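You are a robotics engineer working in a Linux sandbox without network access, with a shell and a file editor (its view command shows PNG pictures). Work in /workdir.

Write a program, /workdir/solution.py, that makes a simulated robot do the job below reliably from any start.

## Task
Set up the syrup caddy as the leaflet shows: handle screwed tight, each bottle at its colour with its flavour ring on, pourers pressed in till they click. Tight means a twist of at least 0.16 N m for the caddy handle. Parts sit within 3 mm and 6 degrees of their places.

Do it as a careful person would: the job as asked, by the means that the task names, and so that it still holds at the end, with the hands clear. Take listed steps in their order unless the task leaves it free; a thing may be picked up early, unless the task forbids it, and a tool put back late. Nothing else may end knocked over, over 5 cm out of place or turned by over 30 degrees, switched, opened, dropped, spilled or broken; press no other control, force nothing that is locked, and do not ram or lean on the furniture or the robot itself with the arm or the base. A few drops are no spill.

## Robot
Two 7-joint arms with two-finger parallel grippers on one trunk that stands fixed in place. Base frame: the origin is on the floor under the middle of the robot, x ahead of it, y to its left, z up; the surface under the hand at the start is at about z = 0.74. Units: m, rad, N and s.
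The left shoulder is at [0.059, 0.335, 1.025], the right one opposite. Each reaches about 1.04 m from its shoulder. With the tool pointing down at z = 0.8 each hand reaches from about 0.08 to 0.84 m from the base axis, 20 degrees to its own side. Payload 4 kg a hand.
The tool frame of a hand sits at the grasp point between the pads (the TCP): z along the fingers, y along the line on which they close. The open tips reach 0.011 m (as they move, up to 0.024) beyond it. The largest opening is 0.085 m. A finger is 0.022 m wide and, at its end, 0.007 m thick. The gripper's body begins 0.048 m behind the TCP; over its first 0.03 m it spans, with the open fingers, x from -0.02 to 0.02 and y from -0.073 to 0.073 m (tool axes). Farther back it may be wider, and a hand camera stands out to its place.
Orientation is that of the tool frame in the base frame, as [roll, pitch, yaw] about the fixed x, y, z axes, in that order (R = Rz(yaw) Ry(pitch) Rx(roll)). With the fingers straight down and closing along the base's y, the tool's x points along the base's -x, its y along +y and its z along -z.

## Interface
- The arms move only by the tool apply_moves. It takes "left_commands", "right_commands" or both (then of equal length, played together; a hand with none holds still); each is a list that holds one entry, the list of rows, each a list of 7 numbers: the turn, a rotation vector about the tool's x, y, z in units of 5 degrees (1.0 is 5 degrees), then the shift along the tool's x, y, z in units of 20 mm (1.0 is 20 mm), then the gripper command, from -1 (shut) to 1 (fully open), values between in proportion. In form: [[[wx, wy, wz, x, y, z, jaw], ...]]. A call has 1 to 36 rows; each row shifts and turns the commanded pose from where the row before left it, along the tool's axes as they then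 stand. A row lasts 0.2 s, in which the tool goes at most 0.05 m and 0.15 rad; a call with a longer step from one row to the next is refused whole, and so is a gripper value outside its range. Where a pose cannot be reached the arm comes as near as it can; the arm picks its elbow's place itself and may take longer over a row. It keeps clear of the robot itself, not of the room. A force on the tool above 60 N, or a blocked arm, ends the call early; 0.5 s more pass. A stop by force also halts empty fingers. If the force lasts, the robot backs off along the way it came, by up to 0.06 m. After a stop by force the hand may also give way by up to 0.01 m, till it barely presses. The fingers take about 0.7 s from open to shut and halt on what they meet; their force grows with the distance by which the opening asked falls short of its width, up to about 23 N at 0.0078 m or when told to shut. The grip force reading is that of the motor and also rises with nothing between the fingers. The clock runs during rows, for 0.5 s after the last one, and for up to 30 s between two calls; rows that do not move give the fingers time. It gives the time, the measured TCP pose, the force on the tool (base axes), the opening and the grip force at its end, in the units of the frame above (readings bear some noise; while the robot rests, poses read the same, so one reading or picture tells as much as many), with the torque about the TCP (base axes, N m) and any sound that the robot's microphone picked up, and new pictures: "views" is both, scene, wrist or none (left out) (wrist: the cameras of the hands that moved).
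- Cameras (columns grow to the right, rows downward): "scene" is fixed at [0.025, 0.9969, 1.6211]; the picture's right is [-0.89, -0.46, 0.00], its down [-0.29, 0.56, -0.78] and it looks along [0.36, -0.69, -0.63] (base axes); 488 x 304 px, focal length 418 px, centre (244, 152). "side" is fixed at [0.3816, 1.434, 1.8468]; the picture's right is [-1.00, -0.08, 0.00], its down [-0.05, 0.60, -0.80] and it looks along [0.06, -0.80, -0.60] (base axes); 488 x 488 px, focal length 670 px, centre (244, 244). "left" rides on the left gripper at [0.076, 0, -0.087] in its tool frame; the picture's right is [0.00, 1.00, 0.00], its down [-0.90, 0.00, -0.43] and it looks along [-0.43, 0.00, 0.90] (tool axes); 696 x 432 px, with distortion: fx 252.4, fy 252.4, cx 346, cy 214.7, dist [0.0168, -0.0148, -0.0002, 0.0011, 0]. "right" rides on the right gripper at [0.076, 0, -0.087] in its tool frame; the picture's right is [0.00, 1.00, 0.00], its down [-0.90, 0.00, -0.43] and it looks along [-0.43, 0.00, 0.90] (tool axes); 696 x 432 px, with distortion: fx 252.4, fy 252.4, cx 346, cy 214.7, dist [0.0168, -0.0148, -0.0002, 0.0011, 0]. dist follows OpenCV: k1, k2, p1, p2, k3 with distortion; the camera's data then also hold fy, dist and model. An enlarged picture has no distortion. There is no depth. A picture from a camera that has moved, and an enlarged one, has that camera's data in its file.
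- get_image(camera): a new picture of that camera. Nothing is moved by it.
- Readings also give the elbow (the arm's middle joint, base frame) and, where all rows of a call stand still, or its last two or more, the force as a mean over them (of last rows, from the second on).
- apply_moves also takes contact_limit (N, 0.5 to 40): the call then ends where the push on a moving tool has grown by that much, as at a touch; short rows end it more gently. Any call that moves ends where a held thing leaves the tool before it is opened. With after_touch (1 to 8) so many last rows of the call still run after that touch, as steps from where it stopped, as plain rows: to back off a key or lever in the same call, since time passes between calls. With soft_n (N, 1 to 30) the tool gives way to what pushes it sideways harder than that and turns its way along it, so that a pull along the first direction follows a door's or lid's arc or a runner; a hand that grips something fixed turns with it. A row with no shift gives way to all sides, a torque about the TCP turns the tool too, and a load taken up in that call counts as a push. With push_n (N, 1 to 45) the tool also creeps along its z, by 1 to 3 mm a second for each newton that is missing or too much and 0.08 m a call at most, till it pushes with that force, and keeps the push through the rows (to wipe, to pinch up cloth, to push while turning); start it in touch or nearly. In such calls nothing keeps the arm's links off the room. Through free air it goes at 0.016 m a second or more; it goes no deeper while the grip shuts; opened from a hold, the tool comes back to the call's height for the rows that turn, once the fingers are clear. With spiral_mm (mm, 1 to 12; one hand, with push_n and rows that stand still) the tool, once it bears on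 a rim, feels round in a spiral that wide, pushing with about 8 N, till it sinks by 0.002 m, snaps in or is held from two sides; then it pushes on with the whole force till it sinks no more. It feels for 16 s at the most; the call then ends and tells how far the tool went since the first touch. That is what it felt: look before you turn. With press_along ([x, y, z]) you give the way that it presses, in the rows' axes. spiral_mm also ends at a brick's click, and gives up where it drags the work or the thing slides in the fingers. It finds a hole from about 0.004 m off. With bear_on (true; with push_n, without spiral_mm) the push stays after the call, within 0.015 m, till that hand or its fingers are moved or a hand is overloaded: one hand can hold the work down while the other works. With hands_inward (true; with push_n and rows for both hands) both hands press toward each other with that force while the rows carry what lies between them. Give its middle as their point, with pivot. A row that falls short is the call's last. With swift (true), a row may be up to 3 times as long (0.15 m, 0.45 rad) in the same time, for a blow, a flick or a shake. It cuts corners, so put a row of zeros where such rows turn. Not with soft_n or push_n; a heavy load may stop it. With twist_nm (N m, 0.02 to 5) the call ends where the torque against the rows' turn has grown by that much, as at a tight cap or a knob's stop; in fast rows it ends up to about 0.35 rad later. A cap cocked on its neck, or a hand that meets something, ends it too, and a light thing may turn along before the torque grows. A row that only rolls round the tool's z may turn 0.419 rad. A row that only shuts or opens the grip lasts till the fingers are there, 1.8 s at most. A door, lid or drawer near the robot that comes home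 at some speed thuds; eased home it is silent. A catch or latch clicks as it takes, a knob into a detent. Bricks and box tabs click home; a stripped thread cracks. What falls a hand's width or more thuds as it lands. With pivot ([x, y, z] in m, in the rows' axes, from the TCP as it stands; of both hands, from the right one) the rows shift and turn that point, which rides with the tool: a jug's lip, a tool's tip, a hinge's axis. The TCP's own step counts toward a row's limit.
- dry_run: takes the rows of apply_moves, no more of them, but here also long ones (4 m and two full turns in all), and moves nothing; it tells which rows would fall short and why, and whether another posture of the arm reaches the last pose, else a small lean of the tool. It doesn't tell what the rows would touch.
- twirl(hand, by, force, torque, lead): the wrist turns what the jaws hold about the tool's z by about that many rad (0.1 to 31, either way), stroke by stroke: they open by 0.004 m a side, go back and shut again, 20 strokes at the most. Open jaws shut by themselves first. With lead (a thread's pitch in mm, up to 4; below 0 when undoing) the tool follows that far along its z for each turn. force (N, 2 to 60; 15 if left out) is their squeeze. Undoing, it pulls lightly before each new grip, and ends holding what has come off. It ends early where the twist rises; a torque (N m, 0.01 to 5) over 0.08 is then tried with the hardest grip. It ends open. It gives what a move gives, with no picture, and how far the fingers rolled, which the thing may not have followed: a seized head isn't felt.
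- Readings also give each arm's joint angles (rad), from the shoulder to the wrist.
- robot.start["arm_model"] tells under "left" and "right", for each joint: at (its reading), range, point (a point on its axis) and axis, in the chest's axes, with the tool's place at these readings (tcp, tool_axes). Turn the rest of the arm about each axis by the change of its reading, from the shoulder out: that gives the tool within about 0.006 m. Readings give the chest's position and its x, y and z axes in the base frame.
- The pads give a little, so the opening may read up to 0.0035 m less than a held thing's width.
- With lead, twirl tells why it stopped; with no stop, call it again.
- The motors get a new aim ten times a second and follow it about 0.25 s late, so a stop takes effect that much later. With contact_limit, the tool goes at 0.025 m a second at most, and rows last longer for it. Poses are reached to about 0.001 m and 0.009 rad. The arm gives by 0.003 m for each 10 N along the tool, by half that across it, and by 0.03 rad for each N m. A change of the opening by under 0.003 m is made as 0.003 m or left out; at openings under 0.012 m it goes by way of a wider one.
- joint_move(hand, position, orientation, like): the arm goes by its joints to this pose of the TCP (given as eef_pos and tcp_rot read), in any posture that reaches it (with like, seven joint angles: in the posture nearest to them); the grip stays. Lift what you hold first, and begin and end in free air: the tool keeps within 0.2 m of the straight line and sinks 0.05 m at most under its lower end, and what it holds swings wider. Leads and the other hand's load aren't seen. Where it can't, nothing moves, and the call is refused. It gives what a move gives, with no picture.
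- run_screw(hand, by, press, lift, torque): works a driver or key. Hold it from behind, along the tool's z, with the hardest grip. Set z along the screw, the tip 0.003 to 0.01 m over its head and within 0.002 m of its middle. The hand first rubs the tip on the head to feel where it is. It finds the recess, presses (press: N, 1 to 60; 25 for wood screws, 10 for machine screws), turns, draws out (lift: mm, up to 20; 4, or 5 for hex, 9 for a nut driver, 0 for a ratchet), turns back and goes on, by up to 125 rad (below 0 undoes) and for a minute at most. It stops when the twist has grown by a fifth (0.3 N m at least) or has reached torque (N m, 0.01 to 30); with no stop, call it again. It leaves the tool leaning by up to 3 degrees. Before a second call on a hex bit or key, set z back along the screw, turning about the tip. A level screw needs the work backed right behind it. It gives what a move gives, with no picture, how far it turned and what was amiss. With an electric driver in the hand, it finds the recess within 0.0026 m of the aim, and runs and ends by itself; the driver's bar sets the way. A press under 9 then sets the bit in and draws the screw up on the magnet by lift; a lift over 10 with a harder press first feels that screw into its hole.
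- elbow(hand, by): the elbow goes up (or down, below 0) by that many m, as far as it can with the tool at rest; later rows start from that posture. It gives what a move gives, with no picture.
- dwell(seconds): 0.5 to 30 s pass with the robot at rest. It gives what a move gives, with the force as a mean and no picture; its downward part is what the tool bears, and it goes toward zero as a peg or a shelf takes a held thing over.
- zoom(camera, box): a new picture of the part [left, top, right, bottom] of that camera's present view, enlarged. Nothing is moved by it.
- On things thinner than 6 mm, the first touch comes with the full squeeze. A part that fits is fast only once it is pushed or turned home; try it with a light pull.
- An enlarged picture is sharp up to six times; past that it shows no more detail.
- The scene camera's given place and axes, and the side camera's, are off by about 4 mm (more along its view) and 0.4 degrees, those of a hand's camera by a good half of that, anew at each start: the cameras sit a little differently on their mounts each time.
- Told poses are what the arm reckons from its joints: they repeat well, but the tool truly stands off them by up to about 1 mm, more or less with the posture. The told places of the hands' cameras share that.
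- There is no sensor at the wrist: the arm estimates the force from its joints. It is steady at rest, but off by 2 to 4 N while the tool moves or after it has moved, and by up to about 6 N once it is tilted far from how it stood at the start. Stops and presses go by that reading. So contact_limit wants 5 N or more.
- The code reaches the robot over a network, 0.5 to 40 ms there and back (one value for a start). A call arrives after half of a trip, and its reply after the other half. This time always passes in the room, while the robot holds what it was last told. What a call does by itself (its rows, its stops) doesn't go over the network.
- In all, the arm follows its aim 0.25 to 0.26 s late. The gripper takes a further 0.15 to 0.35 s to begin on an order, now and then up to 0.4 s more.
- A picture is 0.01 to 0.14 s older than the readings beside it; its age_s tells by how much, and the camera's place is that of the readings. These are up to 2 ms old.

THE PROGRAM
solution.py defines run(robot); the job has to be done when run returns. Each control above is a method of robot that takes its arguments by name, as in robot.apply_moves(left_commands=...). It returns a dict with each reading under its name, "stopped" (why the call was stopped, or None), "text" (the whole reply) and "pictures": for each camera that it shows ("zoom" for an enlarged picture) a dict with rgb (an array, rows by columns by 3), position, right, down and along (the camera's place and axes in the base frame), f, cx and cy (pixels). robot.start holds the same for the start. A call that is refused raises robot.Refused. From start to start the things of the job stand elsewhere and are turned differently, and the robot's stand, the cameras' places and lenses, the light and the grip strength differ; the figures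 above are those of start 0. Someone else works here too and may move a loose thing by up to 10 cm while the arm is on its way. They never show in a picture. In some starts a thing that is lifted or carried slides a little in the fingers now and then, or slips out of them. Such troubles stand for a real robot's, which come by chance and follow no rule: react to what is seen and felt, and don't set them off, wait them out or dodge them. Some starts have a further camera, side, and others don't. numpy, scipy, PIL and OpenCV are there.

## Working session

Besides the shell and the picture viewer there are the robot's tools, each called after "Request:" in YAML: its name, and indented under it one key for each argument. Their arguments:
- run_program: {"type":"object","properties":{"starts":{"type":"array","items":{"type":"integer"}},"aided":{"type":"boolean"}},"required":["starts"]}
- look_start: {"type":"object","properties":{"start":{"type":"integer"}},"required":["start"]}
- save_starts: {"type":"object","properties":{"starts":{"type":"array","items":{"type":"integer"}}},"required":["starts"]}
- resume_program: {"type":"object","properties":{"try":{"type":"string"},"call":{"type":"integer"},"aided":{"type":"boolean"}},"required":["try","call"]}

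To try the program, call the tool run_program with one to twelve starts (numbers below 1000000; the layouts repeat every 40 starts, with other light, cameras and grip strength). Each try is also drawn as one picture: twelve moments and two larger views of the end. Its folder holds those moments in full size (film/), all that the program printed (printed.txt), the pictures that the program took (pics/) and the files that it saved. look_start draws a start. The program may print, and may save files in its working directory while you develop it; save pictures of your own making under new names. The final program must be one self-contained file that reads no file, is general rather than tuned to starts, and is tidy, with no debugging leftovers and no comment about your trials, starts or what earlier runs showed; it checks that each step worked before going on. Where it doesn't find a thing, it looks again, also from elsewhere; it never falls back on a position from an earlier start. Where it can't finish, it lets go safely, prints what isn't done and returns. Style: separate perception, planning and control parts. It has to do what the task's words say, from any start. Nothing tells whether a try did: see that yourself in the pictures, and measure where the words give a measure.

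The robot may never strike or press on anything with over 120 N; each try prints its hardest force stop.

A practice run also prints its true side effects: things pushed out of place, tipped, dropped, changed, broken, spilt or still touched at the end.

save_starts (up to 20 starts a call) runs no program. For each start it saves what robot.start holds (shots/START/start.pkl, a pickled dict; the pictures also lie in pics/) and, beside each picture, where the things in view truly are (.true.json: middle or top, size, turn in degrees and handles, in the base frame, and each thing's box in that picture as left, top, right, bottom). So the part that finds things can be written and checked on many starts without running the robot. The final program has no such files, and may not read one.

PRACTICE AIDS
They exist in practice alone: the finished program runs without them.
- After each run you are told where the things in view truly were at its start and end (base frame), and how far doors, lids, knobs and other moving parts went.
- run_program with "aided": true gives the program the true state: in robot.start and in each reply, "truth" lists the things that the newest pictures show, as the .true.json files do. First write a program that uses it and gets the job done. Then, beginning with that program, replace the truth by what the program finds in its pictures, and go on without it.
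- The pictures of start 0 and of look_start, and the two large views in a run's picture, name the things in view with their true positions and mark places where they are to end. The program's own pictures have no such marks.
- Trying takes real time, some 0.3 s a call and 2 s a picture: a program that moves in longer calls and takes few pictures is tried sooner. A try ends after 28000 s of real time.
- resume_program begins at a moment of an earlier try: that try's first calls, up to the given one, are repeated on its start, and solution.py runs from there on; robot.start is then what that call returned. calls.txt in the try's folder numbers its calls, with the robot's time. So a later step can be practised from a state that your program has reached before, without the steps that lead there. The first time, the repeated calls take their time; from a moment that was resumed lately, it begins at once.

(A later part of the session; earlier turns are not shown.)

```bash
cd /workdir; sed -n 45,138p src/11_things.py; cat src/30_arm.py src/31_space.py
```

```text
            cone(0.0014, STEM, 0.0077, "black", "sides"),
            cone(STEM, 0.0272, COLLAR / 2, "black"),
            cone(0.0272, 0.029, (COLLAR / 2, 0.0122), "black", "sides"),
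            cone(0.029, 0.034, (0.012, 0.0042), "steel"),
            rod(SPOUT[0], SPOUT[1], (0.0042, 0.0036), "steel", "sides")]
    return Model("pourer", body + spout_end() * with_end, "black", 0.002, 0.022)


def handle_model():
    """The foot counts threefold in a fit: it is small, and it is what has to meet the stud."""
    foot = cone(0.0, 0.0105, 0.011, "steel")
    blocks = [cone(0.0105, 0.015, (0.011, 0.007), "steel", "sides"),
              cone(0.015, 0.126, 0.005, "steel", "sides"),
              cone(0.126, 0.132, (0.011, 0.0155), "brown", "sides"),
              cone(0.132, 0.153, 0.0155, "brown", "sides"),
              cone(0.153, 0.160, (0.0155, 0.011), "brown")]
    return Model("handle", [foot] * 3 + blocks, "brown", 0.003, 0.143)


def caddy_model():
    """Its frame is on the table under the stud; the labels lie toward -x."""
    blocks = [box((-0.05, 0.036), (-0.126, 0.126), (0.0, 0.0185), "wood"),
              cone(0.0185, STUD_TOP, 0.003, "steel")]
    for y in CUP_PLACES:
        blocks += [cone(0.0185, CUP_RIM, 0.0256, "steel", "none", 0.0228, (0.0, y)),
                   cone(CUP_RIM, CUP_RIM + 0.0001, 0.0248, "steel", "line", 0.0245, (0.0, y)),
                   box((-0.045, -0.030), (y - 0.0237, y + 0.0237), (0.0185, 0.0187), "label")]
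    return Model("caddy", blocks, "label", 0.005, 0.03)


def board_model(with_holders):
    fittings = [cone(BOARD_TOP, 0.029, 0.0125, "tan", bore=0.0085, at=at) for at in HOLDERS]
    fittings = fittings if with_holders else [cone(BOARD_TOP, 0.025, 0.0025, "steel", "none")]
    plank = box(*np.outer(BOARD_HALVES, (-1, 1)), (0.0, BOARD_TOP), "wood")
    return Model("board", [plank] + fittings, "wood", 0.008)


def leaflet_model():
    """Its frame is at the middle of its lower edge; it leans back on a prop."""
    sheet = box((0.0, 0.002), (-0.21, 0.21), (0.0, 0.297), "white").at(frame(axes=about(Y, rad(27))))
    return Model("leaflet", [sheet, box((0.02, 0.19), (-0.21, 0.21), (0.0, 0.03), "white", "none")], "white", 0.012)


BOTTLES = {flavour: bottle_model(flavour) for flavour in FLAVOURS}
RINGS = {flavour: ring_model(flavour) for flavour in FLAVOURS}
POURER, POURER_BODY = pourer_model(True), pourer_model(False)
SPOUT_END = Model("spout", spout_end(), "black", 0.001, 0.06)
HANDLE, CADDY, LEAFLET = handle_model(), caddy_model(), leaflet_model()
BOTTLE_BOARD, POURER_BOARD = board_model(False), board_model(True)


@dataclass(eq=False)
class Thing:
    """A thing on the table, and how well its model matched the pictures (0 to 1)."""

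    model: Model
    pose: np.ndarray
    match: float = 0.0

    @property
    def solid(self):
        return self.model.solid.at(self.pose)

    @property
    def middle(self):
        return place(self.pose, self.model.middle)


# Edges of one pad of the open hand in the tool frame: start, end, and the way to the darker side.
PAD_EDGES = [((0.011, 0.0439, -0.0253), (0.011, 0.0439, 0.007), -Y),
             ((0.011, 0.049, -0.0253), (0.011, 0.049, -0.001), Y),
             ((0.011, 0.0439, -0.0263), (0.011, 0.049, -0.0263), -Z),
             ((-0.011, 0.0425, -0.0253), (-0.011, 0.0425, 0.006), X),
             ((-0.006, 0.0425, 0.011), (0.006, 0.0425, 0.011), -Z)]


def tip_depth(opening):
    """How far the finger tips reach beyond the TCP."""
    return np.sqrt(0.05715**2 - (opening / 2 - 0.0053) ** 2) - 0.03238


def gripper_blocks(opening):
    """Pads, finger backs, links and palm, in the tool frame."""
    half, tip = opening / 2, tip_depth(opening)
    blocks = [box((-0.02, 0.02), (-0.04, 0.04), (-0.08, -0.05), "hand", "none")]
    for side in (-1, 1):
        blocks += [box((-0.011, 0.011), side * np.array([half, half + 0.007]), (tip - 0.0375, tip), "black"),
                   box((-0.008, 0.008), side * np.array([half + 0.007, half + 0.0135]),
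                       (tip - 0.04, tip - 0.005), "black", "none"),
                   box((-0.0195, 0.0195), side * np.array([half, half + 0.032]),
                       (tip - 0.056, tip - 0.038), "black", "none"),
                   box((-0.0195, 0.0195), side * np.array([half, 0.06 + 0.3 * half]),
                       (-0.11, tip - 0.056), "hand", "none")]
    return blocks


# ======================================================================================
# Planning
# ======================================================================================

class Arm:
    """Kinematics of one arm, built from the robot's own description of it."""

    def __init__(self, model, chest):
        self.limits = np.array(model["range"])
        self.at = np.array(model["at"])
        self.points = place(chest, np.array(model["point"]))
        self.axes = unit(np.array(model["axis"])) @ chest[:3, :3].T
        self.tool = chest @ frame(model["tcp"], np.array(model["tool_axes"]).T)
        tool, points, axes = (part[0] for part in self.forward(np.zeros((1, 7))))
        self.signs = np.sign(axes[:, 1] + axes[:, 2])
        self.shoulder = np.r_[points[0, :2], points[1, 2]]
        self.lengths = np.diff([points[1, 2], points[3, 2], points[5, 2], tool[2, 3]])
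        self.stretched_axes = tool[:3, :3]

    def forward(self, joints):
        """Tool poses, joint points and joint axes for a batch of postures."""
        moved = np.broadcast_to(np.eye(4), (len(joints), 4, 4))
        points, axes = [], []
        for point, axis, angle in zip(self.points, self.axes, (joints - self.at).T):
            points.append(place(moved, point))
            axes.append(moved[:, :3, :3] @ axis)
            spin = about(axis, angle)
            moved = moved @ frame(point - spin @ point, spin)
        return moved @ self.tool, np.stack(points, 1), np.stack(axes, 1)

    def follow(self, joints, poses, steps=3):
        """The postures nearest to the given ones that reach the poses, and the miss in m."""
        for _ in range(steps):
            tool, points, axes = self.forward(joints)
            twist = turn_vector(poses[:, :3, :3] @ np.swapaxes(tool[:, :3, :3], 1, 2))
            error = np.c_[poses[:, :3, 3] - tool[:, :3, 3], twist]
            jacobian = np.concatenate([np.cross(axes, tool[:, None, :3, 3] - points), axes], 2)
            normal = np.swapaxes(jacobian, 1, 2) @ jacobian + 1e-4 * np.eye(6)
            joints = joints + np.clip(jacobian @ np.linalg.solve(normal, error[..., None]), -0.4, 0.4)[..., 0]
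        return joints, np.linalg.norm(poses[:, :3, 3] - self.forward(joints)[0][:, :3, 3], axis=1)

    def solve(self, poses, swivel, flipped):
        """Postures with the elbow swung out of its highest place and the wrist either way."""
        upper, lower, hand = self.lengths
        line = poses[:, :3, 3] - hand * poses[:, :3, 2] - self.shoulder
        span = np.clip(np.linalg.norm(line, axis=1, keepdims=True), 0.2, upper + lower - 1e-3)
        line = unit(line)
        up = unit(Z - line * line[:, 2:])
        along = (upper**2 - lower**2 + span**2) / (2 * span)
        out = np.cos(swivel)[:, None] * up + np.sin(swivel)[:, None] * np.cross(line, up)
        elbow = along * line + np.sqrt(upper**2 - along**2) * out
        angles, axes = [], np.eye(3)
        for link in (unit(elbow), unit(span * line - elbow), poses[:, :3, 2]):
            local = (link[:, None] @ axes)[:, 0]
            angles += [heading_of(local), np.arccos(np.clip(local[:, 2], -1, 1))]
            axes = axes @ about(Z, angles[-2]) @ about(Y, angles[-1])
        rest = np.swapaxes(axes, 1, 2) @ poses[:, :3, :3] @ self.stretched_axes.T
        joints = np.stack(angles + [heading_of(rest[:, :, 0])], 1)
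        back = np.abs(joints[:, 0]) > rad(115)
        joints[back] = joints[back] * [1, -1, 1, 1, 1, 1, 1] + [np.pi, 0, np.pi, 0, 0, 0, 0]
        joints[flipped] = joints[flipped] * [1, 1, 1, 1, 1, -1, 1] + [0, 0, 0, 0, np.pi, 0, np.pi]
        return self.follow(wrapped(joints * self.signs), poses)

    def room(self, joints):
        """How far the postures stay from the nearest joint limit."""
        return np.minimum(joints - self.limits[:, 0], self.limits[:, 1] - joints).min(-1)

    def links(self, joints):
        """Balls that cover the upper arm and the forearm."""
        points = self.forward(joints)[1]
        steps = np.linspace(0, 1, 8)[:, None]
        centres = [points[:, i, None] + steps * (points[:, i + 2, None] - points[:, i, None]) for i in (1, 3)]
        return balls_at(np.concatenate(centres, 1)[:, 2:], 0.062)

    def solid(self, joints):
        """The whole arm as an obstacle to the other one."""
        tool, points, _ = (part[0] for part in self.forward(joints[None]))
        line = [self.shoulder - 0.3 * Z, points[1], points[3], points[5], tool[:3, 3]]
        return Solid.union([rod(a, b, 0.07, "room") for a, b in zip(line, line[1:])])


FREE_AIR = 0.02
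STRETCH = (0.30, 0.728)


def balls_at(points, radius=0.0):
    points = np.asarray(points, float)
    return np.concatenate([points, np.full(points.shape[:-1] + (1,), radius)], -1)


def carried(poses, balls):
    """The balls of a shape at each of the tool's poses."""
    radii = np.broadcast_to(balls[:, 3:], (len(poses), len(balls), 1))
    return np.concatenate([place(poses, balls[:, :3]), radii], -1)


@functools.lru_cache
def empty_hand(opening, closing=0.0):
    """Balls that cover the hand, its camera and wrist, and what the tips gain in closing by so much."""
    gripper = Solid.union(gripper_blocks(opening))
    pads = gripper.at(frame((tip_depth(opening - closing) - tip_depth(opening)) * Z))
    bulk = Solid.union([cone(-0.14, -0.078, 0.0425, "hand"),
                        box((-0.058, -0.03), (-0.02, 0.02), (-0.117, -0.08), "hand"),
                        box((0.03, 0.1), (-0.022, 0.022), (-0.12, -0.08), "hand"),
                        box((0.03, 0.088), (-0.045, 0.045), (-0.175, -0.142), "hand")])
    return np.r_[balls_at(gripper.only(gripper.paints == "black").surface(0.008)),
                 balls_at(pads.only(pads.styles == "full").surface(0.012)),
                 balls_at(gripper.only(gripper.paints == "hand").surface(0.016), 0.001),
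                 balls_at(bulk.surface(0.022), 0.005),
                 balls_at(np.arange(-0.14, -0.33, -0.03)[:, None] * Z, 0.054)]


def laden_hand(width, model, in_hand):
    return np.r_[empty_hand(width), balls_at(place(in_hand, model.hull))]


class Space:
    """Where one arm may go among obstacles, each given with the gap that it likes to be kept."""

    def __init__(self, arm, obstacles):
        self.arm = arm
        self.solids, self.comfort = [o[0] for o in obstacles], np.array([o[1] for o in obstacles])

    def gaps(self, balls, cap=FREE_AIR + 0.005):
        return np.stack([solid.least_gaps(balls, cap) for solid in self.solids], -1)

    def crowding(self, gaps):
        """A cost for passing near things, endless for touching them."""
        return np.where(gaps.min(-1) < 0.0004, np.inf, 2 * (ramp(gaps / self.comfort, 1, 0) ** 2).sum(-1))

    def within_reach(self, poses):
        wrists = poses[:, :3, 3] - self.arm.lengths[2] * poses[:, :3, 2]
        spans = np.linalg.norm(wrists - self.arm.shoulder, axis=1)
        return (spans > STRETCH[0]) & (spans < STRETCH[1])

    def strain(self, joints, miss):
        """A cost for postures near joint limits, singular ones, obstacles and the robot's own middle."""
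        links = self.arm.links(joints)
        room, gaps = self.arm.room(joints), self.gaps(links, 0.04).min(1)
        wrist_out = np.linalg.norm(links[:, -1, :2], axis=1)
        cost = (ramp(room, 0.5, 0.1) ** 2 + ramp(np.abs(joints[:, 5]), 0.5, 0.15) ** 2 + ramp(gaps, 0.04, 0.01) ** 2
                + 0.5 * ramp(np.abs(joints[:, 4]), 1.3, 2.6) + 2 * ramp(wrist_out, 0.15, 0.0))
        return np.where((miss < 0.001) & (room > 0.1) & (gaps > 0.01), cost, np.inf)

    def postures(self, poses, near):
        """For each pose, the easiest posture and its cost."""
        swivels = np.tile(rad([0, -15, 15, -30, 30, -50, 50]), 2)
        every, flipped = np.tile(swivels, len(poses)), np.tile(np.arange(14) > 6, len(poses))
        joints, miss = self.arm.solve(np.repeat(poses, 14, 0), every, flipped)
        cost = (self.strain(joints, miss) + 0.8 * every**2 + 0.12 * np.abs(joints - near).max(1)).reshape(-1, 14)
        return joints.reshape(-1, 14, 7)[np.arange(len(poses)), cost.argmin(1)], cost.min(1)

    def appraise(self, poses, rise, shape, near):
        """Costs of working at the poses, and the postures at the given rise above them."""
        costs, joints = np.full(len(poses), np.inf), np.zeros((len(poses), 7))
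        above = shifted(poses, rise * Z)
        left = np.flatnonzero(self.within_reach(poses) & self.within_reach(above))
        if len(left):
            gaps = [self.gaps(carried(shifted(poses[left], h * Z), shape), self.comfort.max())
                    for h in np.linspace(0, rise, 3 if rise else 1)]
            costs[left] = self.crowding(np.min(gaps, 0))
            left = np.flatnonzero(np.isfinite(costs))
        if len(left):
            joints[left], strain = self.postures(above[left], near)
            lower = self.strain(*self.arm.follow(joints[left], poses[left]))
            costs[left] += np.maximum(strain, lower)
        return costs, joints

    def corridor(self, pose, joints, shape):
        """The best straight way from a pose into free air: its end's pose and posture, or None."""
        start = self.gaps(carried(pose[None], shape))[0]
        if start.min() >= FREE_AIR:
            return pose, joints
        ways = np.array([Z] + [about(Z, bearing) @ about(Y, slope) @ Z for slope in rad([25, 50, 80])
                               for bearing in rad(np.arange(0, 360, 45))])
        costs, best = 0.3 * (1 - ways[:, 2]), (np.inf, None)
        for length in (0.008, 0.016, 0.028, 0.04, 0.055, 0.07, 0.09, 0.11, 0.13, 0.15, 0.18):
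            left = np.flatnonzero(costs + 3 * length < best[0])
            if not len(left):
                break
            poses = shifted(pose, length * ways[left])
            gaps = self.gaps(carried(poses, shape))
            costs[left] += 0.5 * self.crowding(np.where(gaps >= start - 0.0002, np.maximum(gaps, 0.001), gaps))
            ends, miss = self.arm.follow(np.tile(joints, (len(left), 1)), poses, 5)
            costs[left[(miss > 0.001) | (self.arm.room(ends) < 0.06) | ~self.within_reach(poses)]] = np.inf
            totals = np.where(gaps.min(1) >= FREE_AIR, costs[left] + 3 * length, np.inf)
            if totals.min() < best[0]:
                best = totals.min(), (poses[totals.argmin()], ends[totals.argmin()])
        return best[1]

    def _passable(self, start, end, shape, upright, margin, extra):
        steps = np.linspace(0, 1, 3 + int(np.abs(end - start).max() / 0.04))[:, None]
        joints = start + steps * (end - start)
        tools = self.arm.forward(joints)[0]
        path = tools[:, :3, 3]
        stray = np.linalg.norm(path - path[0] - steps * (path[-1] - path[0]), axis=1).max()
        if stray > 0.16 or path[:, 2].min() < min(path[0, 2], path[-1, 2]) - 0.04:
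            return False
        if upright is not None:
            tilts = tilt_of(tools @ upright)
            if tilts.max() > max(tilts[0], tilts[-1]) + rad(25):
                return False
        away = np.minimum(*(np.linalg.norm(path - path[i], axis=1) for i in (0, -1)))
        needed = margin + extra * ramp(away, 0.02, 0.1)
        return ((self.gaps(self.arm.links(joints), 0.04).min(1) > 0.005).all()
                and (self.gaps(carried(tools, shape), 0.04).min(1) > needed).all())

    def _detours(self, joints):
        """Postures near one, with the tool higher up or nearer to the shoulder."""
        tool = self.arm.forward(joints[None])[0][0]
        inward = unit((self.arm.shoulder - tool[:3, 3]) * (1, 1, 0))
        moves = np.array([up * Z + back * way for up, back, way in (
            (0.04, 0.0, X), (0.09, 0.0, X), (0.05, 0.04, inward), (0.12, 0.08, inward), (0.2, 0.1, inward),
            (0.02, 0.1, -X), (0.06, 0.2, -X), (0.02, 0.18, inward), (0.15, 0.2, inward))])
        moved, miss = self.arm.follow(np.tile(joints, (len(moves), 1)), shifted(tool, moves), 6)
        return list(moved[(miss < 0.002) & (self.arm.room(moved) > 0.1)])

    def route(self, start, goal, shape, home, upright=None):
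        """Postures to pass through by straight joint moves, the goal last, or None."""
        middle = (start + goal) / 2
        nodes = [start, goal, middle, home, np.r_[home[:6], start[6]], np.r_[home[:6], goal[6]]]
        nodes = np.array(nodes + [posture for base in (start, goal, middle, home) for posture in self._detours(base)])
        room = self.gaps(carried(self.arm.forward(nodes)[0], shape), 0.04).min(1)
        margin = min(0.014, room[:2].min() - 0.003)
        for extra in (0.012, 0.0):
            useful = (room > margin + extra) | (np.arange(len(nodes)) < 2)
            path = shortest_path(nodes[useful], lambda a, b: self._passable(a, b, shape, upright, margin, extra))
            if path is not None:
                return path
        return None


def shortest_path(nodes, passable):
    """The nodes that lead from the first to the second; links are only tested when they are wanted."""
    steps = np.abs(nodes[:, None] - nodes)
    lengths, checked = steps.max(-1) + 0.1 * steps.sum(-1) + 0.4, set()
    while True:
        distances, before = dijkstra(lengths, indices=0, return_predecessors=True)
        if np.isinf(distances[1]):
            return None
        path = [1]
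        while path[0] != 0:
            path.insert(0, before[path[0]])
        for link in zip(path, path[1:]):
            if link not in checked and not passable(*nodes[list(link)]):
                lengths[link] = lengths[link[::-1]] = np.inf
                break
            checked.add(link)
        else:
            return nodes[path[1:]]
```

```bash
cd /workdir; cat src/32_plan.py src/40_hand.py
```

```text
SPINS = rad(np.arange(0, 360, 10))
JAW_PLAY = 0.012
HOVER = 0.014
STANDING, LYING = (0, 20), (20, 180)
CAMERA = np.array([0.076, 0.0, -0.087])


@dataclass(frozen=True)
class Grip:
    """A way to hold a part: where on its axis, how far the finger tips pass that point, at what leans.

    It suits parts that are tilted within a range.  A grip with a cost holds less firmly and is
    only taken for want of a better one.
    """

    height: float
    width: float
    bite: float
    leans: tuple
    tilts: tuple = (0, 180)
    give: float = 0.0035
    cost: float = 0.0
    for_mounting: bool = True

    def grasps(self, spins, lean=0.0, share=1.0):
        """Tool poses in the part's frame."""
        axes = about(Z, spins) @ about(Y, rad(lean)) @ DOWN
        return frame(self.height * Z, axes) @ frame((share * self.bite - tip_depth(self.width)) * Z)

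    def fits(self, opening):
        """Whether shut fingers are as far apart as this hold would have them."""
        return -self.give - 0.002 < opening - self.width < 0.003

    @property
    def open_shape(self):
        return empty_hand(self.width + JAW_PLAY, JAW_PLAY)


GRIPS = {"handle": [Grip(0.143, 0.031, 0.012, (0, 10, 20, 45, 60, 75, 90, 105)),
                    Grip(0.09, 0.01, 0.005, (75, 90, 105), for_mounting=False)],
         "bottle": [Grip(0.104, 0.0246, 0.011, (0, 10, 20, 30, 40), STANDING),
                    Grip(0.056, 0.044, 0.010, (45, 60, 75, 90, 105, 120), for_mounting=False),
                    Grip(0.104, 0.0246, 0.011, (30, 40, 60, 75), LYING, cost=8.0, for_mounting=False)],
         "ring": [Grip(0.009, 0.041, 0.006, (0, 10, 20, 30, 45, 60, 75, 90)),
                  Grip(0.006, 0.041, 0.006, (135, 150, 160), LYING, for_mounting=False)],
         "pourer": [Grip(0.022, COLLAR, 0.003, (0, 10, 20, 30), give=COLLAR_GIVE),
                    Grip(0.022, COLLAR, 0.007, (45, 60, 75, 90, 105, 120, 135), LYING, give=COLLAR_GIVE),
                    Grip(0.004, 0.0154, 0.005, (75, 90, 105, 120, 135), LYING, cost=2.0, for_mounting=False)]}


@dataclass
class Visit:
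    """The way in to a working pose: from free air to a point above it, then straight down."""

    side: str
    grip: Grip
    pose: np.ndarray
    rise: float
    outer: np.ndarray
    joints: np.ndarray


def awkwardness(poses):
    """A cost for a tool that leans, or whose fingers do not close level."""
    lean, skew = np.pi - tilt_of(poses), np.abs(np.pi / 2 - np.arccos(np.clip(poses[:, 2, 1], -1, 1)))
    return np.where((lean < rad(100)) & (skew < rad(35)), 0.9 * lean + 0.5 * lean**2 + 2 * skew, np.inf)


class Choices:
    """The tool poses at which one arm could take or leave a part, with their costs."""

    def __init__(self, planner, side, name, thing, grip, grasps, rise, near, laden_first):
        self.side, self.grip, self.rise, self.poses = side, grip, rise, thing.pose @ grasps
        self.empty = planner.space(side, name, extra=[(thing.solid, 0.004)]), grip.open_shape
        self.laden = planner.space(side, name), laden_hand(grip.width, thing.model, inverse(grasps[0]))
        self.passes = [self.laden, self.empty] if laden_first else [self.empty, self.laden]
        self.costs, self.joints, self.found = awkwardness(self.poses), np.zeros((len(grasps), 7)), {}
        left = np.isfinite(self.costs)
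        costs, self.joints[left] = self.empty[0].appraise(self.poses[left], rise, grip.open_shape, near)
        self.costs[left] += costs + planner.whim(len(costs))
        left = np.isfinite(self.costs)
        eyes = place(shifted(self.poses[left], rise * Z), CAMERA)
        sights = balls_at(np.linspace(eyes, thing.middle + laden_first * rise * Z, 12, axis=1))
        self.costs[left] += 0.8 * (self.laden[0].gaps(sights).min(1) < 0.003)

    def visit(self, index):
        """The way in to one of the poses, if there is a way in and a way out."""
        if index not in self.found:
            inner = shifted(self.poses[index], self.rise * Z)
            ways = [space.corridor(inner, self.joints[index], shape) for space, shape in self.passes]
            self.found[index] = all(ways) and Visit(self.side, self.grip, self.poses[index], self.rise, *ways[0])
        if not self.found[index]:
            self.costs[index] = np.inf
        return self.found[index]

    def best(self):
        while np.isfinite(self.costs.min()):
            if self.visit(self.costs.argmin()):
                return self.visit(self.costs.argmin())
        return None


class Planner:
    """Chooses hands, grasps, postures and viewpoints for the scene as it is known."""

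    def __init__(self, arms, scene):
        self.arms, self.scene, self.homes = arms, scene, {}
        self.variety, self.random = 0.0, np.random.default_rng(0)
        for side, arm in arms.items():
            pose = frame((0.37, 1.15 * arm.shoulder[1], 1.05), DOWN)
            self.homes[side] = np.r_[arm.solve(pose[None], np.zeros(1), np.zeros(1, bool))[0][0, :6], 1.5]
        self.parked = {side: arm.solid(self.homes[side]) for side, arm in arms.items()}

    def whim(self, count):
        """Extra costs that make a renewed try differ from the one that failed."""
        return self.variety * self.random.random(count)

    def space(self, side, *without, extra=(), other=None):
        other = other or next(solid for key, solid in self.parked.items() if key != side)
        suspect = [(self.scene.suspect.solid, 0.01)] if self.scene.suspect else []
        return Space(self.arms[side], self.scene.obstacles(*without) + [(other, 0.02), *suspect, *extra])

    def viewpoint(self, point, distance, bearing, tilt, hands, ignore=None, apart_from=()):
        """The side, tool pose and posture for a clear look at a point from about the given way.

        The hands come as side: (joints, opening, cost of using it).
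        """
        grid = np.meshgrid(np.arange(-105, 106, 15), [12, 25, 38, 52], [-60, -30, 0, 30, 60])
        bearings, tilts, rolls = (rad(values.ravel()) for values in grid)
        axes = about(Z, bearings) @ about(Y, -tilts) @ about(Z, rolls) @ about(Y, rad(12)) @ DOWN
        sights = axes @ about(Y, rad(-12))[:, 2]
        poses = frame(point - distance * sights - axes @ CAMERA, axes)
        wanted = about(Z, bearing) @ about(Y, -tilt) @ -Z
        costs = 2 * np.arccos(np.clip(sights @ wanted, -1, 1)) + 0.3 * np.abs(rolls)
        for eye in apart_from:
            costs += 2 * ramp(sights @ unit(point - eye), np.cos(rad(40)), 1.0)
        if ignore:
            around = self.scene.around(ignore)
            for target in point + 0.012 * np.array([X, -X, Y, -Y, Z]):
                costs += 0.5 * (around.first_hits(target, -sights)[0] < distance)
        best = (np.inf, None)
        for side, (joints, opening, extra) in sorted(hands.items(), key=lambda item: item[1][2]):
            space = self.space(side)
            left = np.flatnonzero((costs + extra < best[0]) & space.within_reach(poses))
            left = left[np.argsort(costs[left])][:48]
            if len(left):
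                postures, strain = space.postures(poses[left], joints)
                clear = space.gaps(carried(poses[left], empty_hand(opening)), 0.04).min(1) > 0.035
                totals = np.where(clear, costs[left] + strain + extra + self.whim(len(left)), np.inf)
                if totals.min() < best[0]:
                    best = totals.min(), (side, poses[left[totals.argmin()]], postures[totals.argmin()])
        return best[1]

    def _styles(self, thing, sockets):
        """Each way to hold a part for each socket, with the least that it can cost."""
        spins = SPINS + heading_of(thing.pose[2, :2])
        tilt = np.degrees(tilt_of(thing.pose))
        grips = [grip for grip in GRIPS[thing.model.kind] if grip.tilts[0] <= tilt <= grip.tilts[1]]
        for grip, socket, share in itertools.product(grips, sockets, (1.0, 0.6, 0.25)):
            for lean in {sign * lean for lean in grip.leans for sign in (-1, 1)}:
                grasps = grip.grasps(spins, lean, share)
                own = grip.cost + 1.2 * (1 - share) + self.whim(1)[0]
                least = own + awkwardness(thing.pose @ grasps).min() + awkwardness(socket.pose @ grasps).min()
                if np.isfinite(least) and (grip.for_mounting or not socket.depth):
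                    yield least, own, grip, grasps, socket

    def pick_rise(self, thing, grip):
        top = place(thing.pose, thing.model.hull)[:, 2].max()
        return max(0.035, top - place(thing.pose, grip.height * Z)[2] + 0.025)

    def transfer(self, name, sockets):
        """The best visit for picking a part up so that it can go to one of the sockets, and that socket."""
        thing, best, picks = self.scene.things[name], (np.inf, None), {}
        for least, own, grip, grasps, socket in sorted(self._styles(thing, sockets), key=lambda style: style[0]):
            if least + 0.5 > best[0]:
                break
            for side, home in self.homes.items():
                key, rise = (side, grasps.tobytes()), self.pick_rise(thing, grip)
                if key not in picks:
                    picks[key] = Choices(self, side, name, thing, grip, grasps, rise, home, False)
                pick = picks[key]
                if own + pick.costs.min() + awkwardness(socket.pose @ grasps).min() >= best[0]:
                    continue
                put = Choices(self, side, name, Thing(thing.model, socket.pose), grip, grasps,
                              socket.depth + HOVER, home, True)
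                extra = own + 0.12 * np.abs(pick.joints[:, None] - put.joints).max(-1)
                extra += socket.keyed * 1.5 * (1 - np.eye(len(SPINS)))
                while (table := extra + pick.costs[:, None] + put.costs).min() < best[0]:
                    i, k = np.unravel_index(table.argmin(), table.shape)
                    if pick.visit(i) and put.visit(k):
                        best = table[i, k], (pick.visit(i), socket)
        return best[1]

    def placing(self, side, load, socket, near):
        """The best visit for putting a held part into a socket."""
        grasps = frame(axes=about(Z, SPINS)) @ inverse(load.in_hand)
        put = Choices(self, side, load.name, Thing(load.model, socket.pose), load.grip, grasps,
                      socket.depth + HOVER, near, True)
        put.costs[1:] += 1.5 * socket.keyed
        return put.best()

    def free_spots(self, name, near, lying):
        """A few sockets on the bare table in front, where a part can wait for a better grasp."""
        model, caddy = PARTS[name], self.scene.things["caddy"].pose[:3, 3]
        points = lattice((0.12, 0.42), 0.03) + (0.47, caddy[1], TABLE_Z + 0.01)
        things = Solid.union([thing.solid for other, thing in self.scene.things.items() if other != name])
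        room = things.distances(points).min(0) - model.radius * lying
        points = points[(room > 0.045) & (points[:, 0] > self.scene.origin[0] - 0.25)]
        costs = (np.abs(points[:, 1] - (near[1] + caddy[1]) / 2) + np.abs(points[:, 0] - 0.47)
                 - 2 * np.minimum(things.distances(points).min(0), 0.1) + 0.1 * self.whim(len(points)))
        spots, headings = [], (90, -90) if lying and model.kind == "ring" else (0,)
        while len(spots) < 3 and np.isfinite(costs.min(initial=np.inf)):
            spots.append(points[costs.argmin()])
            costs[np.linalg.norm(points - spots[-1], axis=1) < 0.1] = np.inf
        return [Socket(model.resting(spot, about(Z, rad(heading)) @ about(Y, -np.pi / 2 * lying), TABLE_Z))
                for spot in spots for heading in headings]

    def twisting(self, name, angle):
        """The best visit for turning a mounted part about its axis from above, and how far it can turn."""
        thing, best = self.scene.things[name], (np.inf, None)
        grip = GRIPS[thing.model.kind][0]
        steps = int(np.ceil(abs(angle) / SPINS[1]))
        for (side, home), lean in itertools.product(self.homes.items(), (0, -10, 10) if angle else (0,)):
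            choices = Choices(self, side, name, thing, grip, grip.grasps(SPINS, lean), 0.03, home, False)
            choices.passes = [choices.empty]
            runs = np.arange(len(SPINS))[:, None] + int(np.sign(angle)) * np.arange(steps + 1)
            arm = self.arms[side]
            roll = np.eye(7)[6] * SPINS[1] * np.sign(arm.forward(home[None])[2][0, 6, 2])
            for index in np.flatnonzero(np.isfinite(choices.costs)):
                costs = np.maximum.accumulate(choices.costs[runs[index] % len(SPINS)])
                costs[arm.room(choices.joints[index] + np.outer(runs[index] - index, roll)) < 0.25] = np.inf
                costs[:-1] += 3 + 0.3 * np.arange(steps, 0, -1)
                costs[0] = np.inf if steps else costs[0]
                if costs.min() < best[0] and choices.visit(index):
                    reach = np.sign(angle) * min(abs(angle), costs.argmin() * SPINS[1])
                    best = costs.min(), (choices.visit(index), reach)
        return best[1]


# ======================================================================================
# Control
# ======================================================================================

SIDES = ("left", "right")
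FULL_OPENING = 0.085
TOUCH, PRESS = 7, 26
WIDE_BOX = [128, 0, 568, 273]
PADS_BOX = [176, 218, 516, 429]


class Trouble(Exception):
    """A step did not go as planned."""


class Refusal(Trouble):
    """The robot would not take a call."""


class Missing(Trouble):
    """A part is nowhere to be seen."""


@dataclass
class Load:
    """A part in the fingers, and its pose in the tool frame."""

    name: str
    model: Model
    grip: Grip
    in_hand: np.ndarray


class Hand:
    """One arm with its gripper and its camera, as the robot's controls offer them."""

    def __init__(self, robot, readings, side):
        self.robot, self.readings, self.side = robot, readings, side
        self.opening, self.load, self.clicks = FULL_OPENING, None, 0
        picture = robot.start["pictures"][side]
        self.gains, self.mount = [white_balance(picture["rgb"])], np.eye(4)
        self.lens = picture["f"], np.array([picture["cx"], picture["cy"]]), np.array(picture["rgb"].shape[1::-1])
        self.camera = inverse(self.pose) @ View(picture, np.ones(3)).pose

    @property
    def pose(self):
        axes = Rotation.from_euler("xyz", self.readings[f"{self.side}_tcp_rot"]).as_matrix()
        return frame(self.readings[f"{self.side}_eef_pos"], axes)

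    @property
    def joints(self):
        return np.array(self.readings[f"{self.side}_joint angles"])

    @property
    def width(self):
        return self.readings[f"{self.side}_grip_width"]

    @property
    def shape(self):
        if self.load:
            return laden_hand(self.load.grip.width, self.load.model, self.load.in_hand)
        return empty_hand(round(self.width, 3))

    def _call(self, control, **arguments):
        try:
            reply = getattr(self.robot, control)(**arguments)
        except self.robot.Refused as refusal:
            raise Refusal(f"{control} was refused: {refusal}") from None
        self.readings.update(reply)
        self.clicks += bool(re.search(r"heard:.*(snap|click)", reply["text"]))
        return reply

    def _play(self, rows, **options):
        jaw = float(np.clip(2 * self.opening / FULL_OPENING - 1, -1, 1))
        commands = [[[float(value) for value in row] + [jaw] for row in rows]]
        return self._call("apply_moves", **{f"{self.side}_commands": commands}, **options)

    def _rows(self, target, step, swing):
        start = self.pose
        spin, shift = turn_vector(start[:3, :3].T @ target[:3, :3]), target[:3, 3] - start[:3, 3]
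        count = int(np.clip(np.ceil(max(np.linalg.norm(shift) / step, np.linalg.norm(spin) / swing)), 1, 36))
        return [np.r_[spin / count / rad(5), shift / count / 0.02 @ start[:3, :3] @ turn(spin * i / count)]
                for i in range(count)]

    def travel(self, pose, joints):
        reply = self._call("joint_move", hand=self.side, position=pose[:3, 3].tolist(), like=joints.tolist(),
                           orientation=Rotation.from_matrix(pose[:3, :3]).as_euler("xyz").tolist())
        if reply["stopped"] or gap(self.pose, pose)[0] > 0.01:
            raise Trouble(f"the arm did not arrive: {reply['stopped']}")

    def push(self, target, step, limit=None):
        """Go straight toward a pose until the force has grown by the limit."""
        return self._play(self._rows(target, step, 0.1), **({"contact_limit": limit} if limit else {}))

    def slide(self, target, step=0.02, limit=None, tolerance=0.002):
        """Go straight to a pose, or else back again; with a load it is the load's foot that counts."""
        start, point, stops = self.pose, self.load.in_hand[:3, 3] if self.load else np.zeros(3), 0
        for moves in range(5):
            miss = place(target, point) - place(self.pose, point)
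            distance, turned = np.linalg.norm(miss), gap(self.pose, target)[1] < 0.015
            if distance < tolerance and turned or stops == 2 or moves == 4:
                break
            aim = shifted(self.pose, 0.7 * miss) if moves and distance < 0.003 and turned else target
            stops += bool(self.push(aim, step, limit)["stopped"])
        if distance > tolerance + 0.002:
            self.push(start, step, 2 * TOUCH)
            raise Trouble("the hand was held up on its way")

    def set_opening(self, opening):
        self.opening = opening
        self._play([np.zeros(6)])
        if opening and abs(self.width - opening) > 0.004:
            self._play([np.zeros(6)] * 3)

    def feel_for_hole(self, force):
        """Bear down and feel round in a spiral till the held part sinks in."""
        return self._play([np.zeros(6)] * 5, push_n=force, spiral_mm=4, press_along=(-self.pose[2, :3]).tolist())

    def run_down(self, torque):
        return self._call("twirl", hand=self.side, by=30, force=15, torque=torque, lead=1.0)

    def twist(self, torque):
        """Roll on about the tool's axis, bearing down; true if that ended where the torque had grown by so much."""
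        return "torque" in (self._play([0.3 * np.eye(6)[2]] * 30, push_n=15, twist_nm=torque)["stopped"] or "")

    def picture(self, box):
        return self._call("zoom", camera=self.side, box=[int(edge) for edge in box])["pictures"]["zoom"]

    def view_of(self, picture):
        """A view from a picture that was taken in the hand's present pose."""
        fingers = Solid.union(gripper_blocks(self.width)).at(self.pose)
        return View(picture, np.median(self.gains, axis=0), self.mount, fingers)

    def wide_view(self):
        """A view of the table; the first few, which cover all of it, set the colour balance."""
        picture = self.picture(WIDE_BOX)
        if len(self.gains) < 5:
            self.gains.append(white_balance(picture["rgb"]))
        return self.view_of(picture)

    def close_view(self, points, margin):
        """An enlarged view that holds the points and a margin about them."""
        focal, centre, size = self.lens
        local = place(inverse(self.pose @ self.camera), points)
        depth = np.maximum(local[:, 2:], 0.03)
        pixels, border = centre + focal * local[:, :2] / depth, focal * margin / depth
        low, high = np.clip((pixels - border).min(0), 0, size), np.clip((pixels + border).max(0), 0, size)
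        half = size / 2 * np.clip(((high - low) / size).max(), 1 / 6, 0.98)
        middle = np.clip((low + high) / 2, half, size - half)
        return self.view_of(self.picture(np.r_[middle - half, middle + half]))

    def calibrate(self):
        """Find how the camera sits on the hand from a picture of the open pads."""
        self.set_opening(FULL_OPENING)
        self.mount = np.eye(4)
        self.mount = camera_mount(self.view_of(self.picture(PADS_BOX)), self.pose)


class Mover:
    """Moves the arms about the scene on planned ways, one at a time."""

    def __init__(self, hands, planner):
        self.hands, self.planner = hands, planner

    def other(self, hand):
        return next(other for other in self.hands.values() if other is not hand)

    def space(self, hand):
        other = self.other(hand)
        return self.planner.space(hand.side, other=self.planner.arms[other.side].solid(other.joints))

    def is_at(self, hand, joints):
        tools = self.planner.arms[hand.side].forward(np.array([hand.joints, joints]))[0]
        return np.abs(hand.joints - joints).max() < 0.4 and np.less(gap(*tools), (0.004, 0.02)).all()

    def is_parked(self, hand):
        return self.is_at(hand, self.planner.homes[hand.side])

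    def withdraw(self, hand):
        """Come out from among the things into free air."""
        way = self.space(hand).corridor(hand.pose, hand.joints, hand.shape)
        hand.slide(way[0] if way else shifted(hand.pose, 0.05 * Z))

    def _travel(self, hand, joints, pose=None, splits=2):
        """One straight joint move; where the robot refuses it, it is made in halves."""
        pose = self.planner.arms[hand.side].forward(joints[None])[0][0] if pose is None else pose
        try:
            hand.travel(pose, joints)
        except Refusal:
            if not splits:
                raise
            self._travel(hand, (hand.joints + joints) / 2, None, splits - 1)
            self._travel(hand, joints, pose, splits - 1)

    def _route(self, hand, joints, pose=None):
        if self.is_at(hand, joints):
            return
        self.withdraw(hand)
        upright = hand.load.in_hand if hand.load and hand.load.model.kind == "bottle" else None
        route = self.space(hand).route(hand.joints, joints, hand.shape, self.planner.homes[hand.side], upright)
        if route is None:
            raise Trouble("no free way was found for the arm")
        for posture in route[:-1]:
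            self._travel(hand, posture)
        self._travel(hand, joints, pose)

    def park(self, hand):
        self._route(hand, self.planner.homes[hand.side])

    def go(self, hand, pose, joints):
        self.park(self.other(hand))
        self._route(hand, joints, pose)
```

```bash
cd /workdir; cat src/41_scout.py src/42_handler.py
```

```text
LIKELY, GLIMPSED, SEEN, SURE = 0.2, 0.33, 0.42, 0.62
SURVEY = [(-0.05, 0.10, 10, 15), (0.12, 0.16, 25, 28), (0.12, 0.32, -20, 28), (-0.05, 0.32, -30, 18)]
NEAR_EDGE_SURVEY = [(-0.2, 0.42, -40, 15), (-0.2, 0.12, 0, 12)]
WORK_AREA, WHOLE_TABLE = (0.4, 0.52), (0.4, 0.65)


class Scout:
    """Takes the hands' cameras to where they are needed, and keeps the scene up to date."""

    def __init__(self, hands, scene, planner, mover):
        self.hands, self.scene, self.planner, self.mover = hands, scene, planner, mover
        self.surveys = 0

    def _aim(self, point, distance, bearing, tilt, sides=SIDES, **options):
        """Bring a free hand's camera to bear on a point; the hand that is out already is preferred."""
        free = {side: (hand.joints, round(hand.width, 3), 0.8 * self.mover.is_parked(hand))
                for side, hand in self.hands.items() if not hand.load and side in sides}
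        for scale in (1.0, 1.25, 1.5):
            found = self.planner.viewpoint(point, scale * distance, rad(bearing), rad(tilt), free, **options)
            if found:
                self.mover.go(self.hands[found[0]], *found[1:])
                return self.hands[found[0]]
        raise Trouble("no viewpoint was found")

    def _survey(self):
        """Wide views of the whole table; each survey looks from somewhat other ways."""
        views, swing = [], (0, 30, -30)[self.surveys % 3]
        for side, sign in zip(SIDES, (1, -1)):
            for x, y, bearing, tilt in SURVEY + NEAR_EDGE_SURVEY * (self.surveys > 0):
                point = self.scene.origin + (x, sign * y, 0.03)
                with contextlib.suppress(Trouble):
                    views.append(self._aim(point, 0.38, sign * (bearing + swing), tilt, [side]).wide_view())
        self.surveys += 1
        self._check_fixtures(views)
        return views

    def _find_caddy(self, start_views):
        views = start_views
        for x, y in ((0.55, 0.15), (0.55, -0.15), (0.65, 0.0), (0.45, 0.0)):
            caddy = find_fixture(CADDY, views[-2:], (0.58, 0.03), (0.2, 0.3), 0.008)
            if caddy.match > SEEN:
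                return caddy
            views = views + [self._aim(np.array([x, y, TABLE_Z]), 0.42, 0, 15).wide_view()]
        raise Trouble("the caddy was not found")

    def _check_fixtures(self, views):
        """Find again those of the large things that the views show to be gone from their places."""
        for name, thing in list(self.scene.things.items()):
            near = [view for view in views if view.sees_past_hand(place(thing.pose, thing.model.skin)).mean() > 0.6]
            if name not in PARTS and near:
                found = followed(thing, near, self.scene.around(name))
                if found.match < SURE:
                    heading = heading_of(thing.pose[:3, 0])
                    found = best_of([found, find_fixture(thing.model, near, thing.middle, 0.12, 0.008, heading)])
                if found.match > SEEN:
                    self.scene.update(name, found)

    def _leads(self, name, views, centre, reach, wanted=1):
        """The likely poses of a part, best first."""
        model = POURER_BODY if PARTS[name] is POURER else PARTS[name]
        points = self.scene.search_points(name, centre, reach)
        return [Thing(PARTS[name], lead.pose, lead.match)
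                for lead in find_parts(model, views, points, self.scene.around(name), wanted)
                if lead.match > LIKELY and not self.scene.is_another(name, lead)]

    def take_stock(self, start_views):
        """Find everything on the table, and have a closer look at what is not plain."""
        self.scene.furnish(self._find_caddy(start_views))
        views = self._survey()
        for name, (model, offset) in FIXTURES.items():
            self.scene.things[name] = find_fixture(model, views, self.scene.origin + offset, (0.08, 0.1), 0.01)
        self.scene.flavours = label_order(self.scene.things["caddy"], views)
        views += start_views
        for name in PARTS:
            if name not in self.scene.things:
                alike = [other for other in PARTS if PARTS[other] is PARTS[name]]
                self.scene.things.update(zip(alike, self._leads(name, views, self.scene.origin, WORK_AREA, len(alike))))
        for name in sorted(PARTS, key=lambda name: (PARTS[name].kind != "bottle", PARTS[name] is POURER)):
            if name not in self.scene.things or self.scene.things[name].match < SURE:
                with contextlib.suppress(Trouble):
                    self.locate(name, views)

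    def _close_look(self, name, lead):
        """Fit a part to close views from two sides, in doubt from three."""
        views, around = [], self.scene.around(name)
        found = Thing(POURER_BODY if lead.model is POURER else lead.model, lead.pose)
        for bearing in (35, -35, 0):
            points = place(found.pose, lead.model.hull)
            hand = self._aim(points.mean(0), 0.21 + lead.model.radius / 2, bearing, 36, ignore=name,
                             apart_from=[view.eye for view in views])
            views.append(hand.close_view(points, 0.03))
            if len(views) > 1:
                found = refound(found, views, around)
                if not LIKELY < found.match < SURE:
                    break
        if found.match < SEEN:
            return found
        found = levelled(found, self.scene.level_under(found.middle), views, around)
        return with_spout(found, views, around) if lead.model is POURER else found

    def _follow_up(self, name, leads):
        """Look closely at one lead after the other, till the part is found."""
        for lead in leads[:3]:
            self.scene.suspect = lead
            try:
                found = self._close_look(name, lead)
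            finally:
                self.scene.suspect = None
            if found.match > SEEN and not self.scene.is_another(name, found):
                self.scene.update(name, found)
                return True
        return False

    def look_round(self, point):
        views = [self._aim(point, 0.36, bearing, 22).wide_view() for bearing in (-40, 40)]
        self._check_fixtures(views)
        return views

    def look_at_caddy(self):
        return self.look_round(self.scene.things["caddy"].middle)

    def _search(self, name, views, mounted):
        """Lists of leads to a part: where it was, then near there, then all over the table."""
        known = self.scene.things
        if name in known:
            yield [known[name]]
            if self.scene.on_caddy(name):
                self.look_at_caddy()
                yield [known[name]]
        if mounted:
            return
        if views:
            yield self._leads(name, views, self.scene.origin, WORK_AREA)
        if name in known:
            spot = np.r_[known[name].middle[:2], TABLE_Z + 0.03]
            yield self._leads(name, self.look_round(spot), spot, 0.17)
        for _ in range(2):
            yield self._leads(name, self._survey(), self.scene.origin, WHOLE_TABLE)

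    def locate(self, name, views=None, mounted=False):
        """A part as a close look shows it; one that is mounted fast is only looked for on the caddy."""
        if not any(self._follow_up(name, leads) for leads in self._search(name, views, mounted)):
            raise Missing(f"the {name} was not found")
        return self.scene.things[name]


EMPTY, OVERRUN = 0.003, 0.016
ENOUGH_OUTLINE = 50


def seating_pose(tool, in_hand, socket):
    """The tool pose, near the given one, that puts a held part on its socket's seat."""
    axes = (tool @ in_hand)[:3, :3]
    axes = swing_to(axes[:, 2], socket.pose[:3, 2]) @ axes
    if socket.keyed and abs(heading_of(socket.pose[:3, :3].T @ axes[:, 0])) < rad(12):
        axes = socket.pose[:3, :3]
    return frame(socket.pose[:3, 3], axes) @ inverse(in_hand)


class Handler:
    """Picks parts up and puts them down, looking and feeling at each stage."""

    def __init__(self, hands, scene, planner, mover, scout):
        self.hands, self.scene, self.planner, self.mover, self.scout = hands, scene, planner, mover, scout

    def check_hold(self, hand):
        """A part that has left the fingers is noted as being on the table under them."""
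        load = hand.load
        if hand.width < EMPTY:
            below = np.r_[place(hand.pose @ load.in_hand, load.model.middle)[:2], TABLE_Z]
            self.scene.things[load.name], hand.load = Thing(load.model, frame(below)), None
            raise Trouble(f"the {load.name} slipped out of the fingers")

    def glance(self, hand, name):
        """A part as it shows from where the hand is, or None if its place is out of view."""
        believed = self.scene.things[name]
        view = hand.close_view(place(believed.pose, believed.model.hull), 0.012)
        views = facing([view], believed.model, believed.pose)
        return followed(believed, views, self.scene.around(name)) if views else None

    def _keep_sight(self, hand, name):
        found = self.glance(hand, name)
        if found and found.match < GLIMPSED:
            raise Trouble(f"the {name} is no longer where it was")
        if found:
            self.scene.update(name, found)

    def take_hold(self, name, visit):
        """Go to a part, see that it is still there, and shut the fingers on it."""
        hand, grip = self.hands[visit.side], visit.grip
        planned = place(self.scene.things[name].pose, grip.height * Z)
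        self.mover.withdraw(hand)
        hand.set_opening(grip.width + JAW_PLAY)
        self.mover.go(hand, visit.outer, visit.joints)
        if gap(visit.outer, visit.pose)[0] > visit.rise + 0.02:
            self._keep_sight(hand, name)
        hand.slide(shifted(visit.pose, visit.rise * Z), limit=TOUCH + 2)
        self._keep_sight(hand, name)
        pose = shifted(visit.pose, place(self.scene.things[name].pose, grip.height * Z) - planned)
        hand.slide(shifted(pose, visit.rise * Z), tolerance=0.001)
        hand.slide(pose, 0.005, TOUCH, tolerance=0.001)
        hand.set_opening(0.0)
        if not grip.fits(hand.width):
            hand.set_opening(grip.width + JAW_PLAY)
            raise Trouble(f"the fingers missed the {name}")
        return hand

    def pick(self, name, visit):
        """Take hold of a part and lift it; the shutting fingers have centred it between them."""
        hand = self.take_hold(name, visit)
        thing = self.scene.things.pop(name)
        in_hand = inverse(hand.pose) @ thing.pose
        held_at = place(in_hand, visit.grip.height * Z) * (1, 0, 1)
        axes = swing_to(in_hand[:3, 2], unit(in_hand[:3, 2] * (1, 0, 1))) @ in_hand[:3, :3]
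        hand.load = Load(name, thing.model, visit.grip, frame(held_at - visit.grip.height * axes[:, 2], axes))
        hand.slide(shifted(hand.pose, visit.rise * Z), 0.01)
        self._sight_load(hand)
        return hand

    def release(self, hand, grip, rise):
        hand.set_opening(grip.width + JAW_PLAY)
        hand.slide(shifted(hand.pose, rise * Z), 0.01)

    def let_go(self, hand, rise):
        """Leave the held part where it is and rise from it."""
        load, hand.load = hand.load, None
        self.scene.things[load.name] = Thing(load.model, hand.pose @ load.in_hand)
        self.release(hand, load.grip, rise)

    def _sight_load(self, hand):
        """Measure how the part lies in the fingers."""
        self.check_hold(hand)
        load = hand.load
        view = hand.close_view(place(hand.pose @ load.in_hand, load.model.hull), 0.012)
        self.check_hold(hand)
        if load.model is POURER and 0.002 < COLLAR - hand.width < COLLAR_GIVE:
            view = view.widened(hand.pose, COLLAR, hand.width)
        in_hand, match = fit_held(load.model, load.in_hand, hand.pose, view, self.scene.around())
        if match > GLIMPSED:
            load.in_hand = in_hand

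    def _sight_past_load(self, hand, name):
        """A thing as it shows past the laden fingers, how much of its outline they leave free, and the eye."""
        thing, load = self.scene.things[name], hand.load
        view = hand.close_view(place(thing.pose, thing.model.skin), 0.004)
        around = Solid.union([self.scene.around(name), load.model.solid.at(hand.pose @ load.in_hand)])
        return followed(thing, [view], around), Probes(thing.model, thing.pose, view, around).weight.sum(), view.eye

    def _sight_caddy(self, hand, socket):
        """Measure where the caddy stands from where the laden hand is; false if it does not show there.

        Where it is hidden, the part on it next to the socket tells its place across the line of sight.
        """
        caddy, shown, _ = self._sight_past_load(hand, "caddy")
        if shown < ENOUGH_OUTLINE:
            name = self.scene.rider_near(socket.pose[:3, 3])
            if not name:
                return False
            rider, _, eye = self._sight_past_load(hand, name)
            across = unit(np.cross(Z, rider.middle - eye))
            shift = across * (across @ (rider.middle - self.scene.things[name].middle))
            caddy = Thing(CADDY, shifted(self.scene.things["caddy"].pose, shift), rider.match)
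        if caddy.match > SEEN:
            self.scene.update("caddy", caddy)
        return caddy.match > SEEN

    def _lower(self, hand, seated):
        """Go down till the part bears on something, and tell how far it then is above its seat."""
        for _ in range(3):
            start = hand.pose[2, 3]
            hand.push(shifted(hand.pose, (seated[2, 3] - OVERRUN - start) * Z), 0.002, TOUCH)
            if hand.pose[2, 3] - seated[2, 3] < 0.004 or start - hand.pose[2, 3] < 0.001:
                break
        self.check_hold(hand)
        return hand.pose[2, 3] - seated[2, 3]

    def _insert(self, hand, socket):
        """Line the part up over its socket and lower it onto the seat, feeling for the hole if need be.

        A pourer is then pressed, and is only seated if it clicks.
        """
        seated, clicks = seating_pose(hand.pose, hand.load.in_hand, socket), hand.clicks
        hand.slide(shifted(seated, (socket.depth + 0.006) * Z), 0.005, TOUCH, tolerance=0.0007)
        left = self._lower(hand, seated)
        if left > 0.6 * socket.depth > 0:
            hand.feel_for_hole(9)
            left = self._lower(hand, seated)
        bears = 0.003 - OVERRUN < left < 0.6 * socket.depth
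        if bears and socket.keyed:
            self.press(hand)
        return hand.clicks > clicks if socket.keyed else bears or not socket.depth

    def _seat(self, hand, visit, find_socket, wary):
        """Close in on a socket and seat the part; false where what is seen calls for a new plan."""
        for tries in range(4):
            self._sight_load(hand)
            if find_socket().depth and not hand.load.grip.fits(hand.width):
                raise Trouble(f"the {hand.load.name} has slid in the fingers")
            if find_socket().depth and not self._sight_caddy(hand, find_socket()) and wary:
                self.mover.withdraw(hand)
                self.scout.look_at_caddy()
                return False
            seated = seating_pose(visit.pose, hand.load.in_hand, find_socket())
            if np.greater(gap(seated, visit.pose), (0.015, rad(15))).any():
                return False
            if not tries:
                hand.slide(shifted(seated, visit.rise * Z), 0.01, TOUCH + 2)
            elif self._insert(hand, find_socket()):
                return True
            else:
                hand.slide(shifted(hand.pose, (seated[2, 3] + visit.rise - hand.pose[2, 3]) * Z), 0.01)
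        raise Trouble(f"the {hand.load.name} would not go in")

    def put(self, hand, find_socket):
        """Carry the held part to a socket and seat it there; the fingers stay shut."""
        for plans in range(5):
            visit = self.planner.placing(hand.side, hand.load, find_socket(), hand.joints)
            if not visit:
                break
            self.mover.go(hand, visit.outer, visit.joints)
            if self._seat(hand, visit, find_socket, wary=plans < 2):
                return visit
        raise Trouble(f"no way was found to put the {hand.load.name} in its place")

    def press(self, hand):
        hand.push(shifted(hand.pose, -0.025 * Z), 0.0007, PRESS)

    def back_off(self, hand):
        """Open fingers that carry nothing, and rise a little, feeling the way."""
        if not hand.load and not hand.opening:
            hand.set_opening(min(hand.width + JAW_PLAY, FULL_OPENING))
        if hand.pose[2, 3] < TABLE_Z + 0.27:
            hand.push(shifted(hand.pose, 0.04 * Z), 0.005, TOUCH + 2)
        if hand.load:
            self.check_hold(hand)

    def set_down(self, hand):
        """Leave a held part safely on the bare table."""
        if not hand.load:
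            return
        name = hand.load.name
        for lying in (True, False) if hand.load.model.kind in ("handle", "pourer") else (False, True):
            for socket in self.planner.free_spots(name, hand.pose[:3, 3], lying):
                if hand.load and self.planner.placing(hand.side, hand.load, socket, hand.joints):
                    with contextlib.suppress(Trouble):
                        self.let_go(hand, self.put(hand, lambda: socket).rise + 0.02)
        if hand.load:
            self._set_down_anyhow(hand)

    def _set_down_anyhow(self, hand):
        """Lower a part over a bare spot with the fingers pointing down, however it hangs in them."""
        load = hand.load
        with contextlib.suppress(Trouble):
            self.mover.park(hand)
            for socket in self.planner.free_spots(load.name, hand.pose[:3, 3], True)[:1]:
                way = place(socket.pose, load.model.middle) - place(hand.pose @ load.in_hand, load.model.middle)
                hand.slide(shifted(hand.pose, way * (1, 1, 0)), limit=TOUCH + 2)
        hand.push(shifted(hand.pose, (TABLE_Z - hand.pose[2, 3]) * Z), 0.01, TOUCH)
        self.let_go(hand, 0.05)
```

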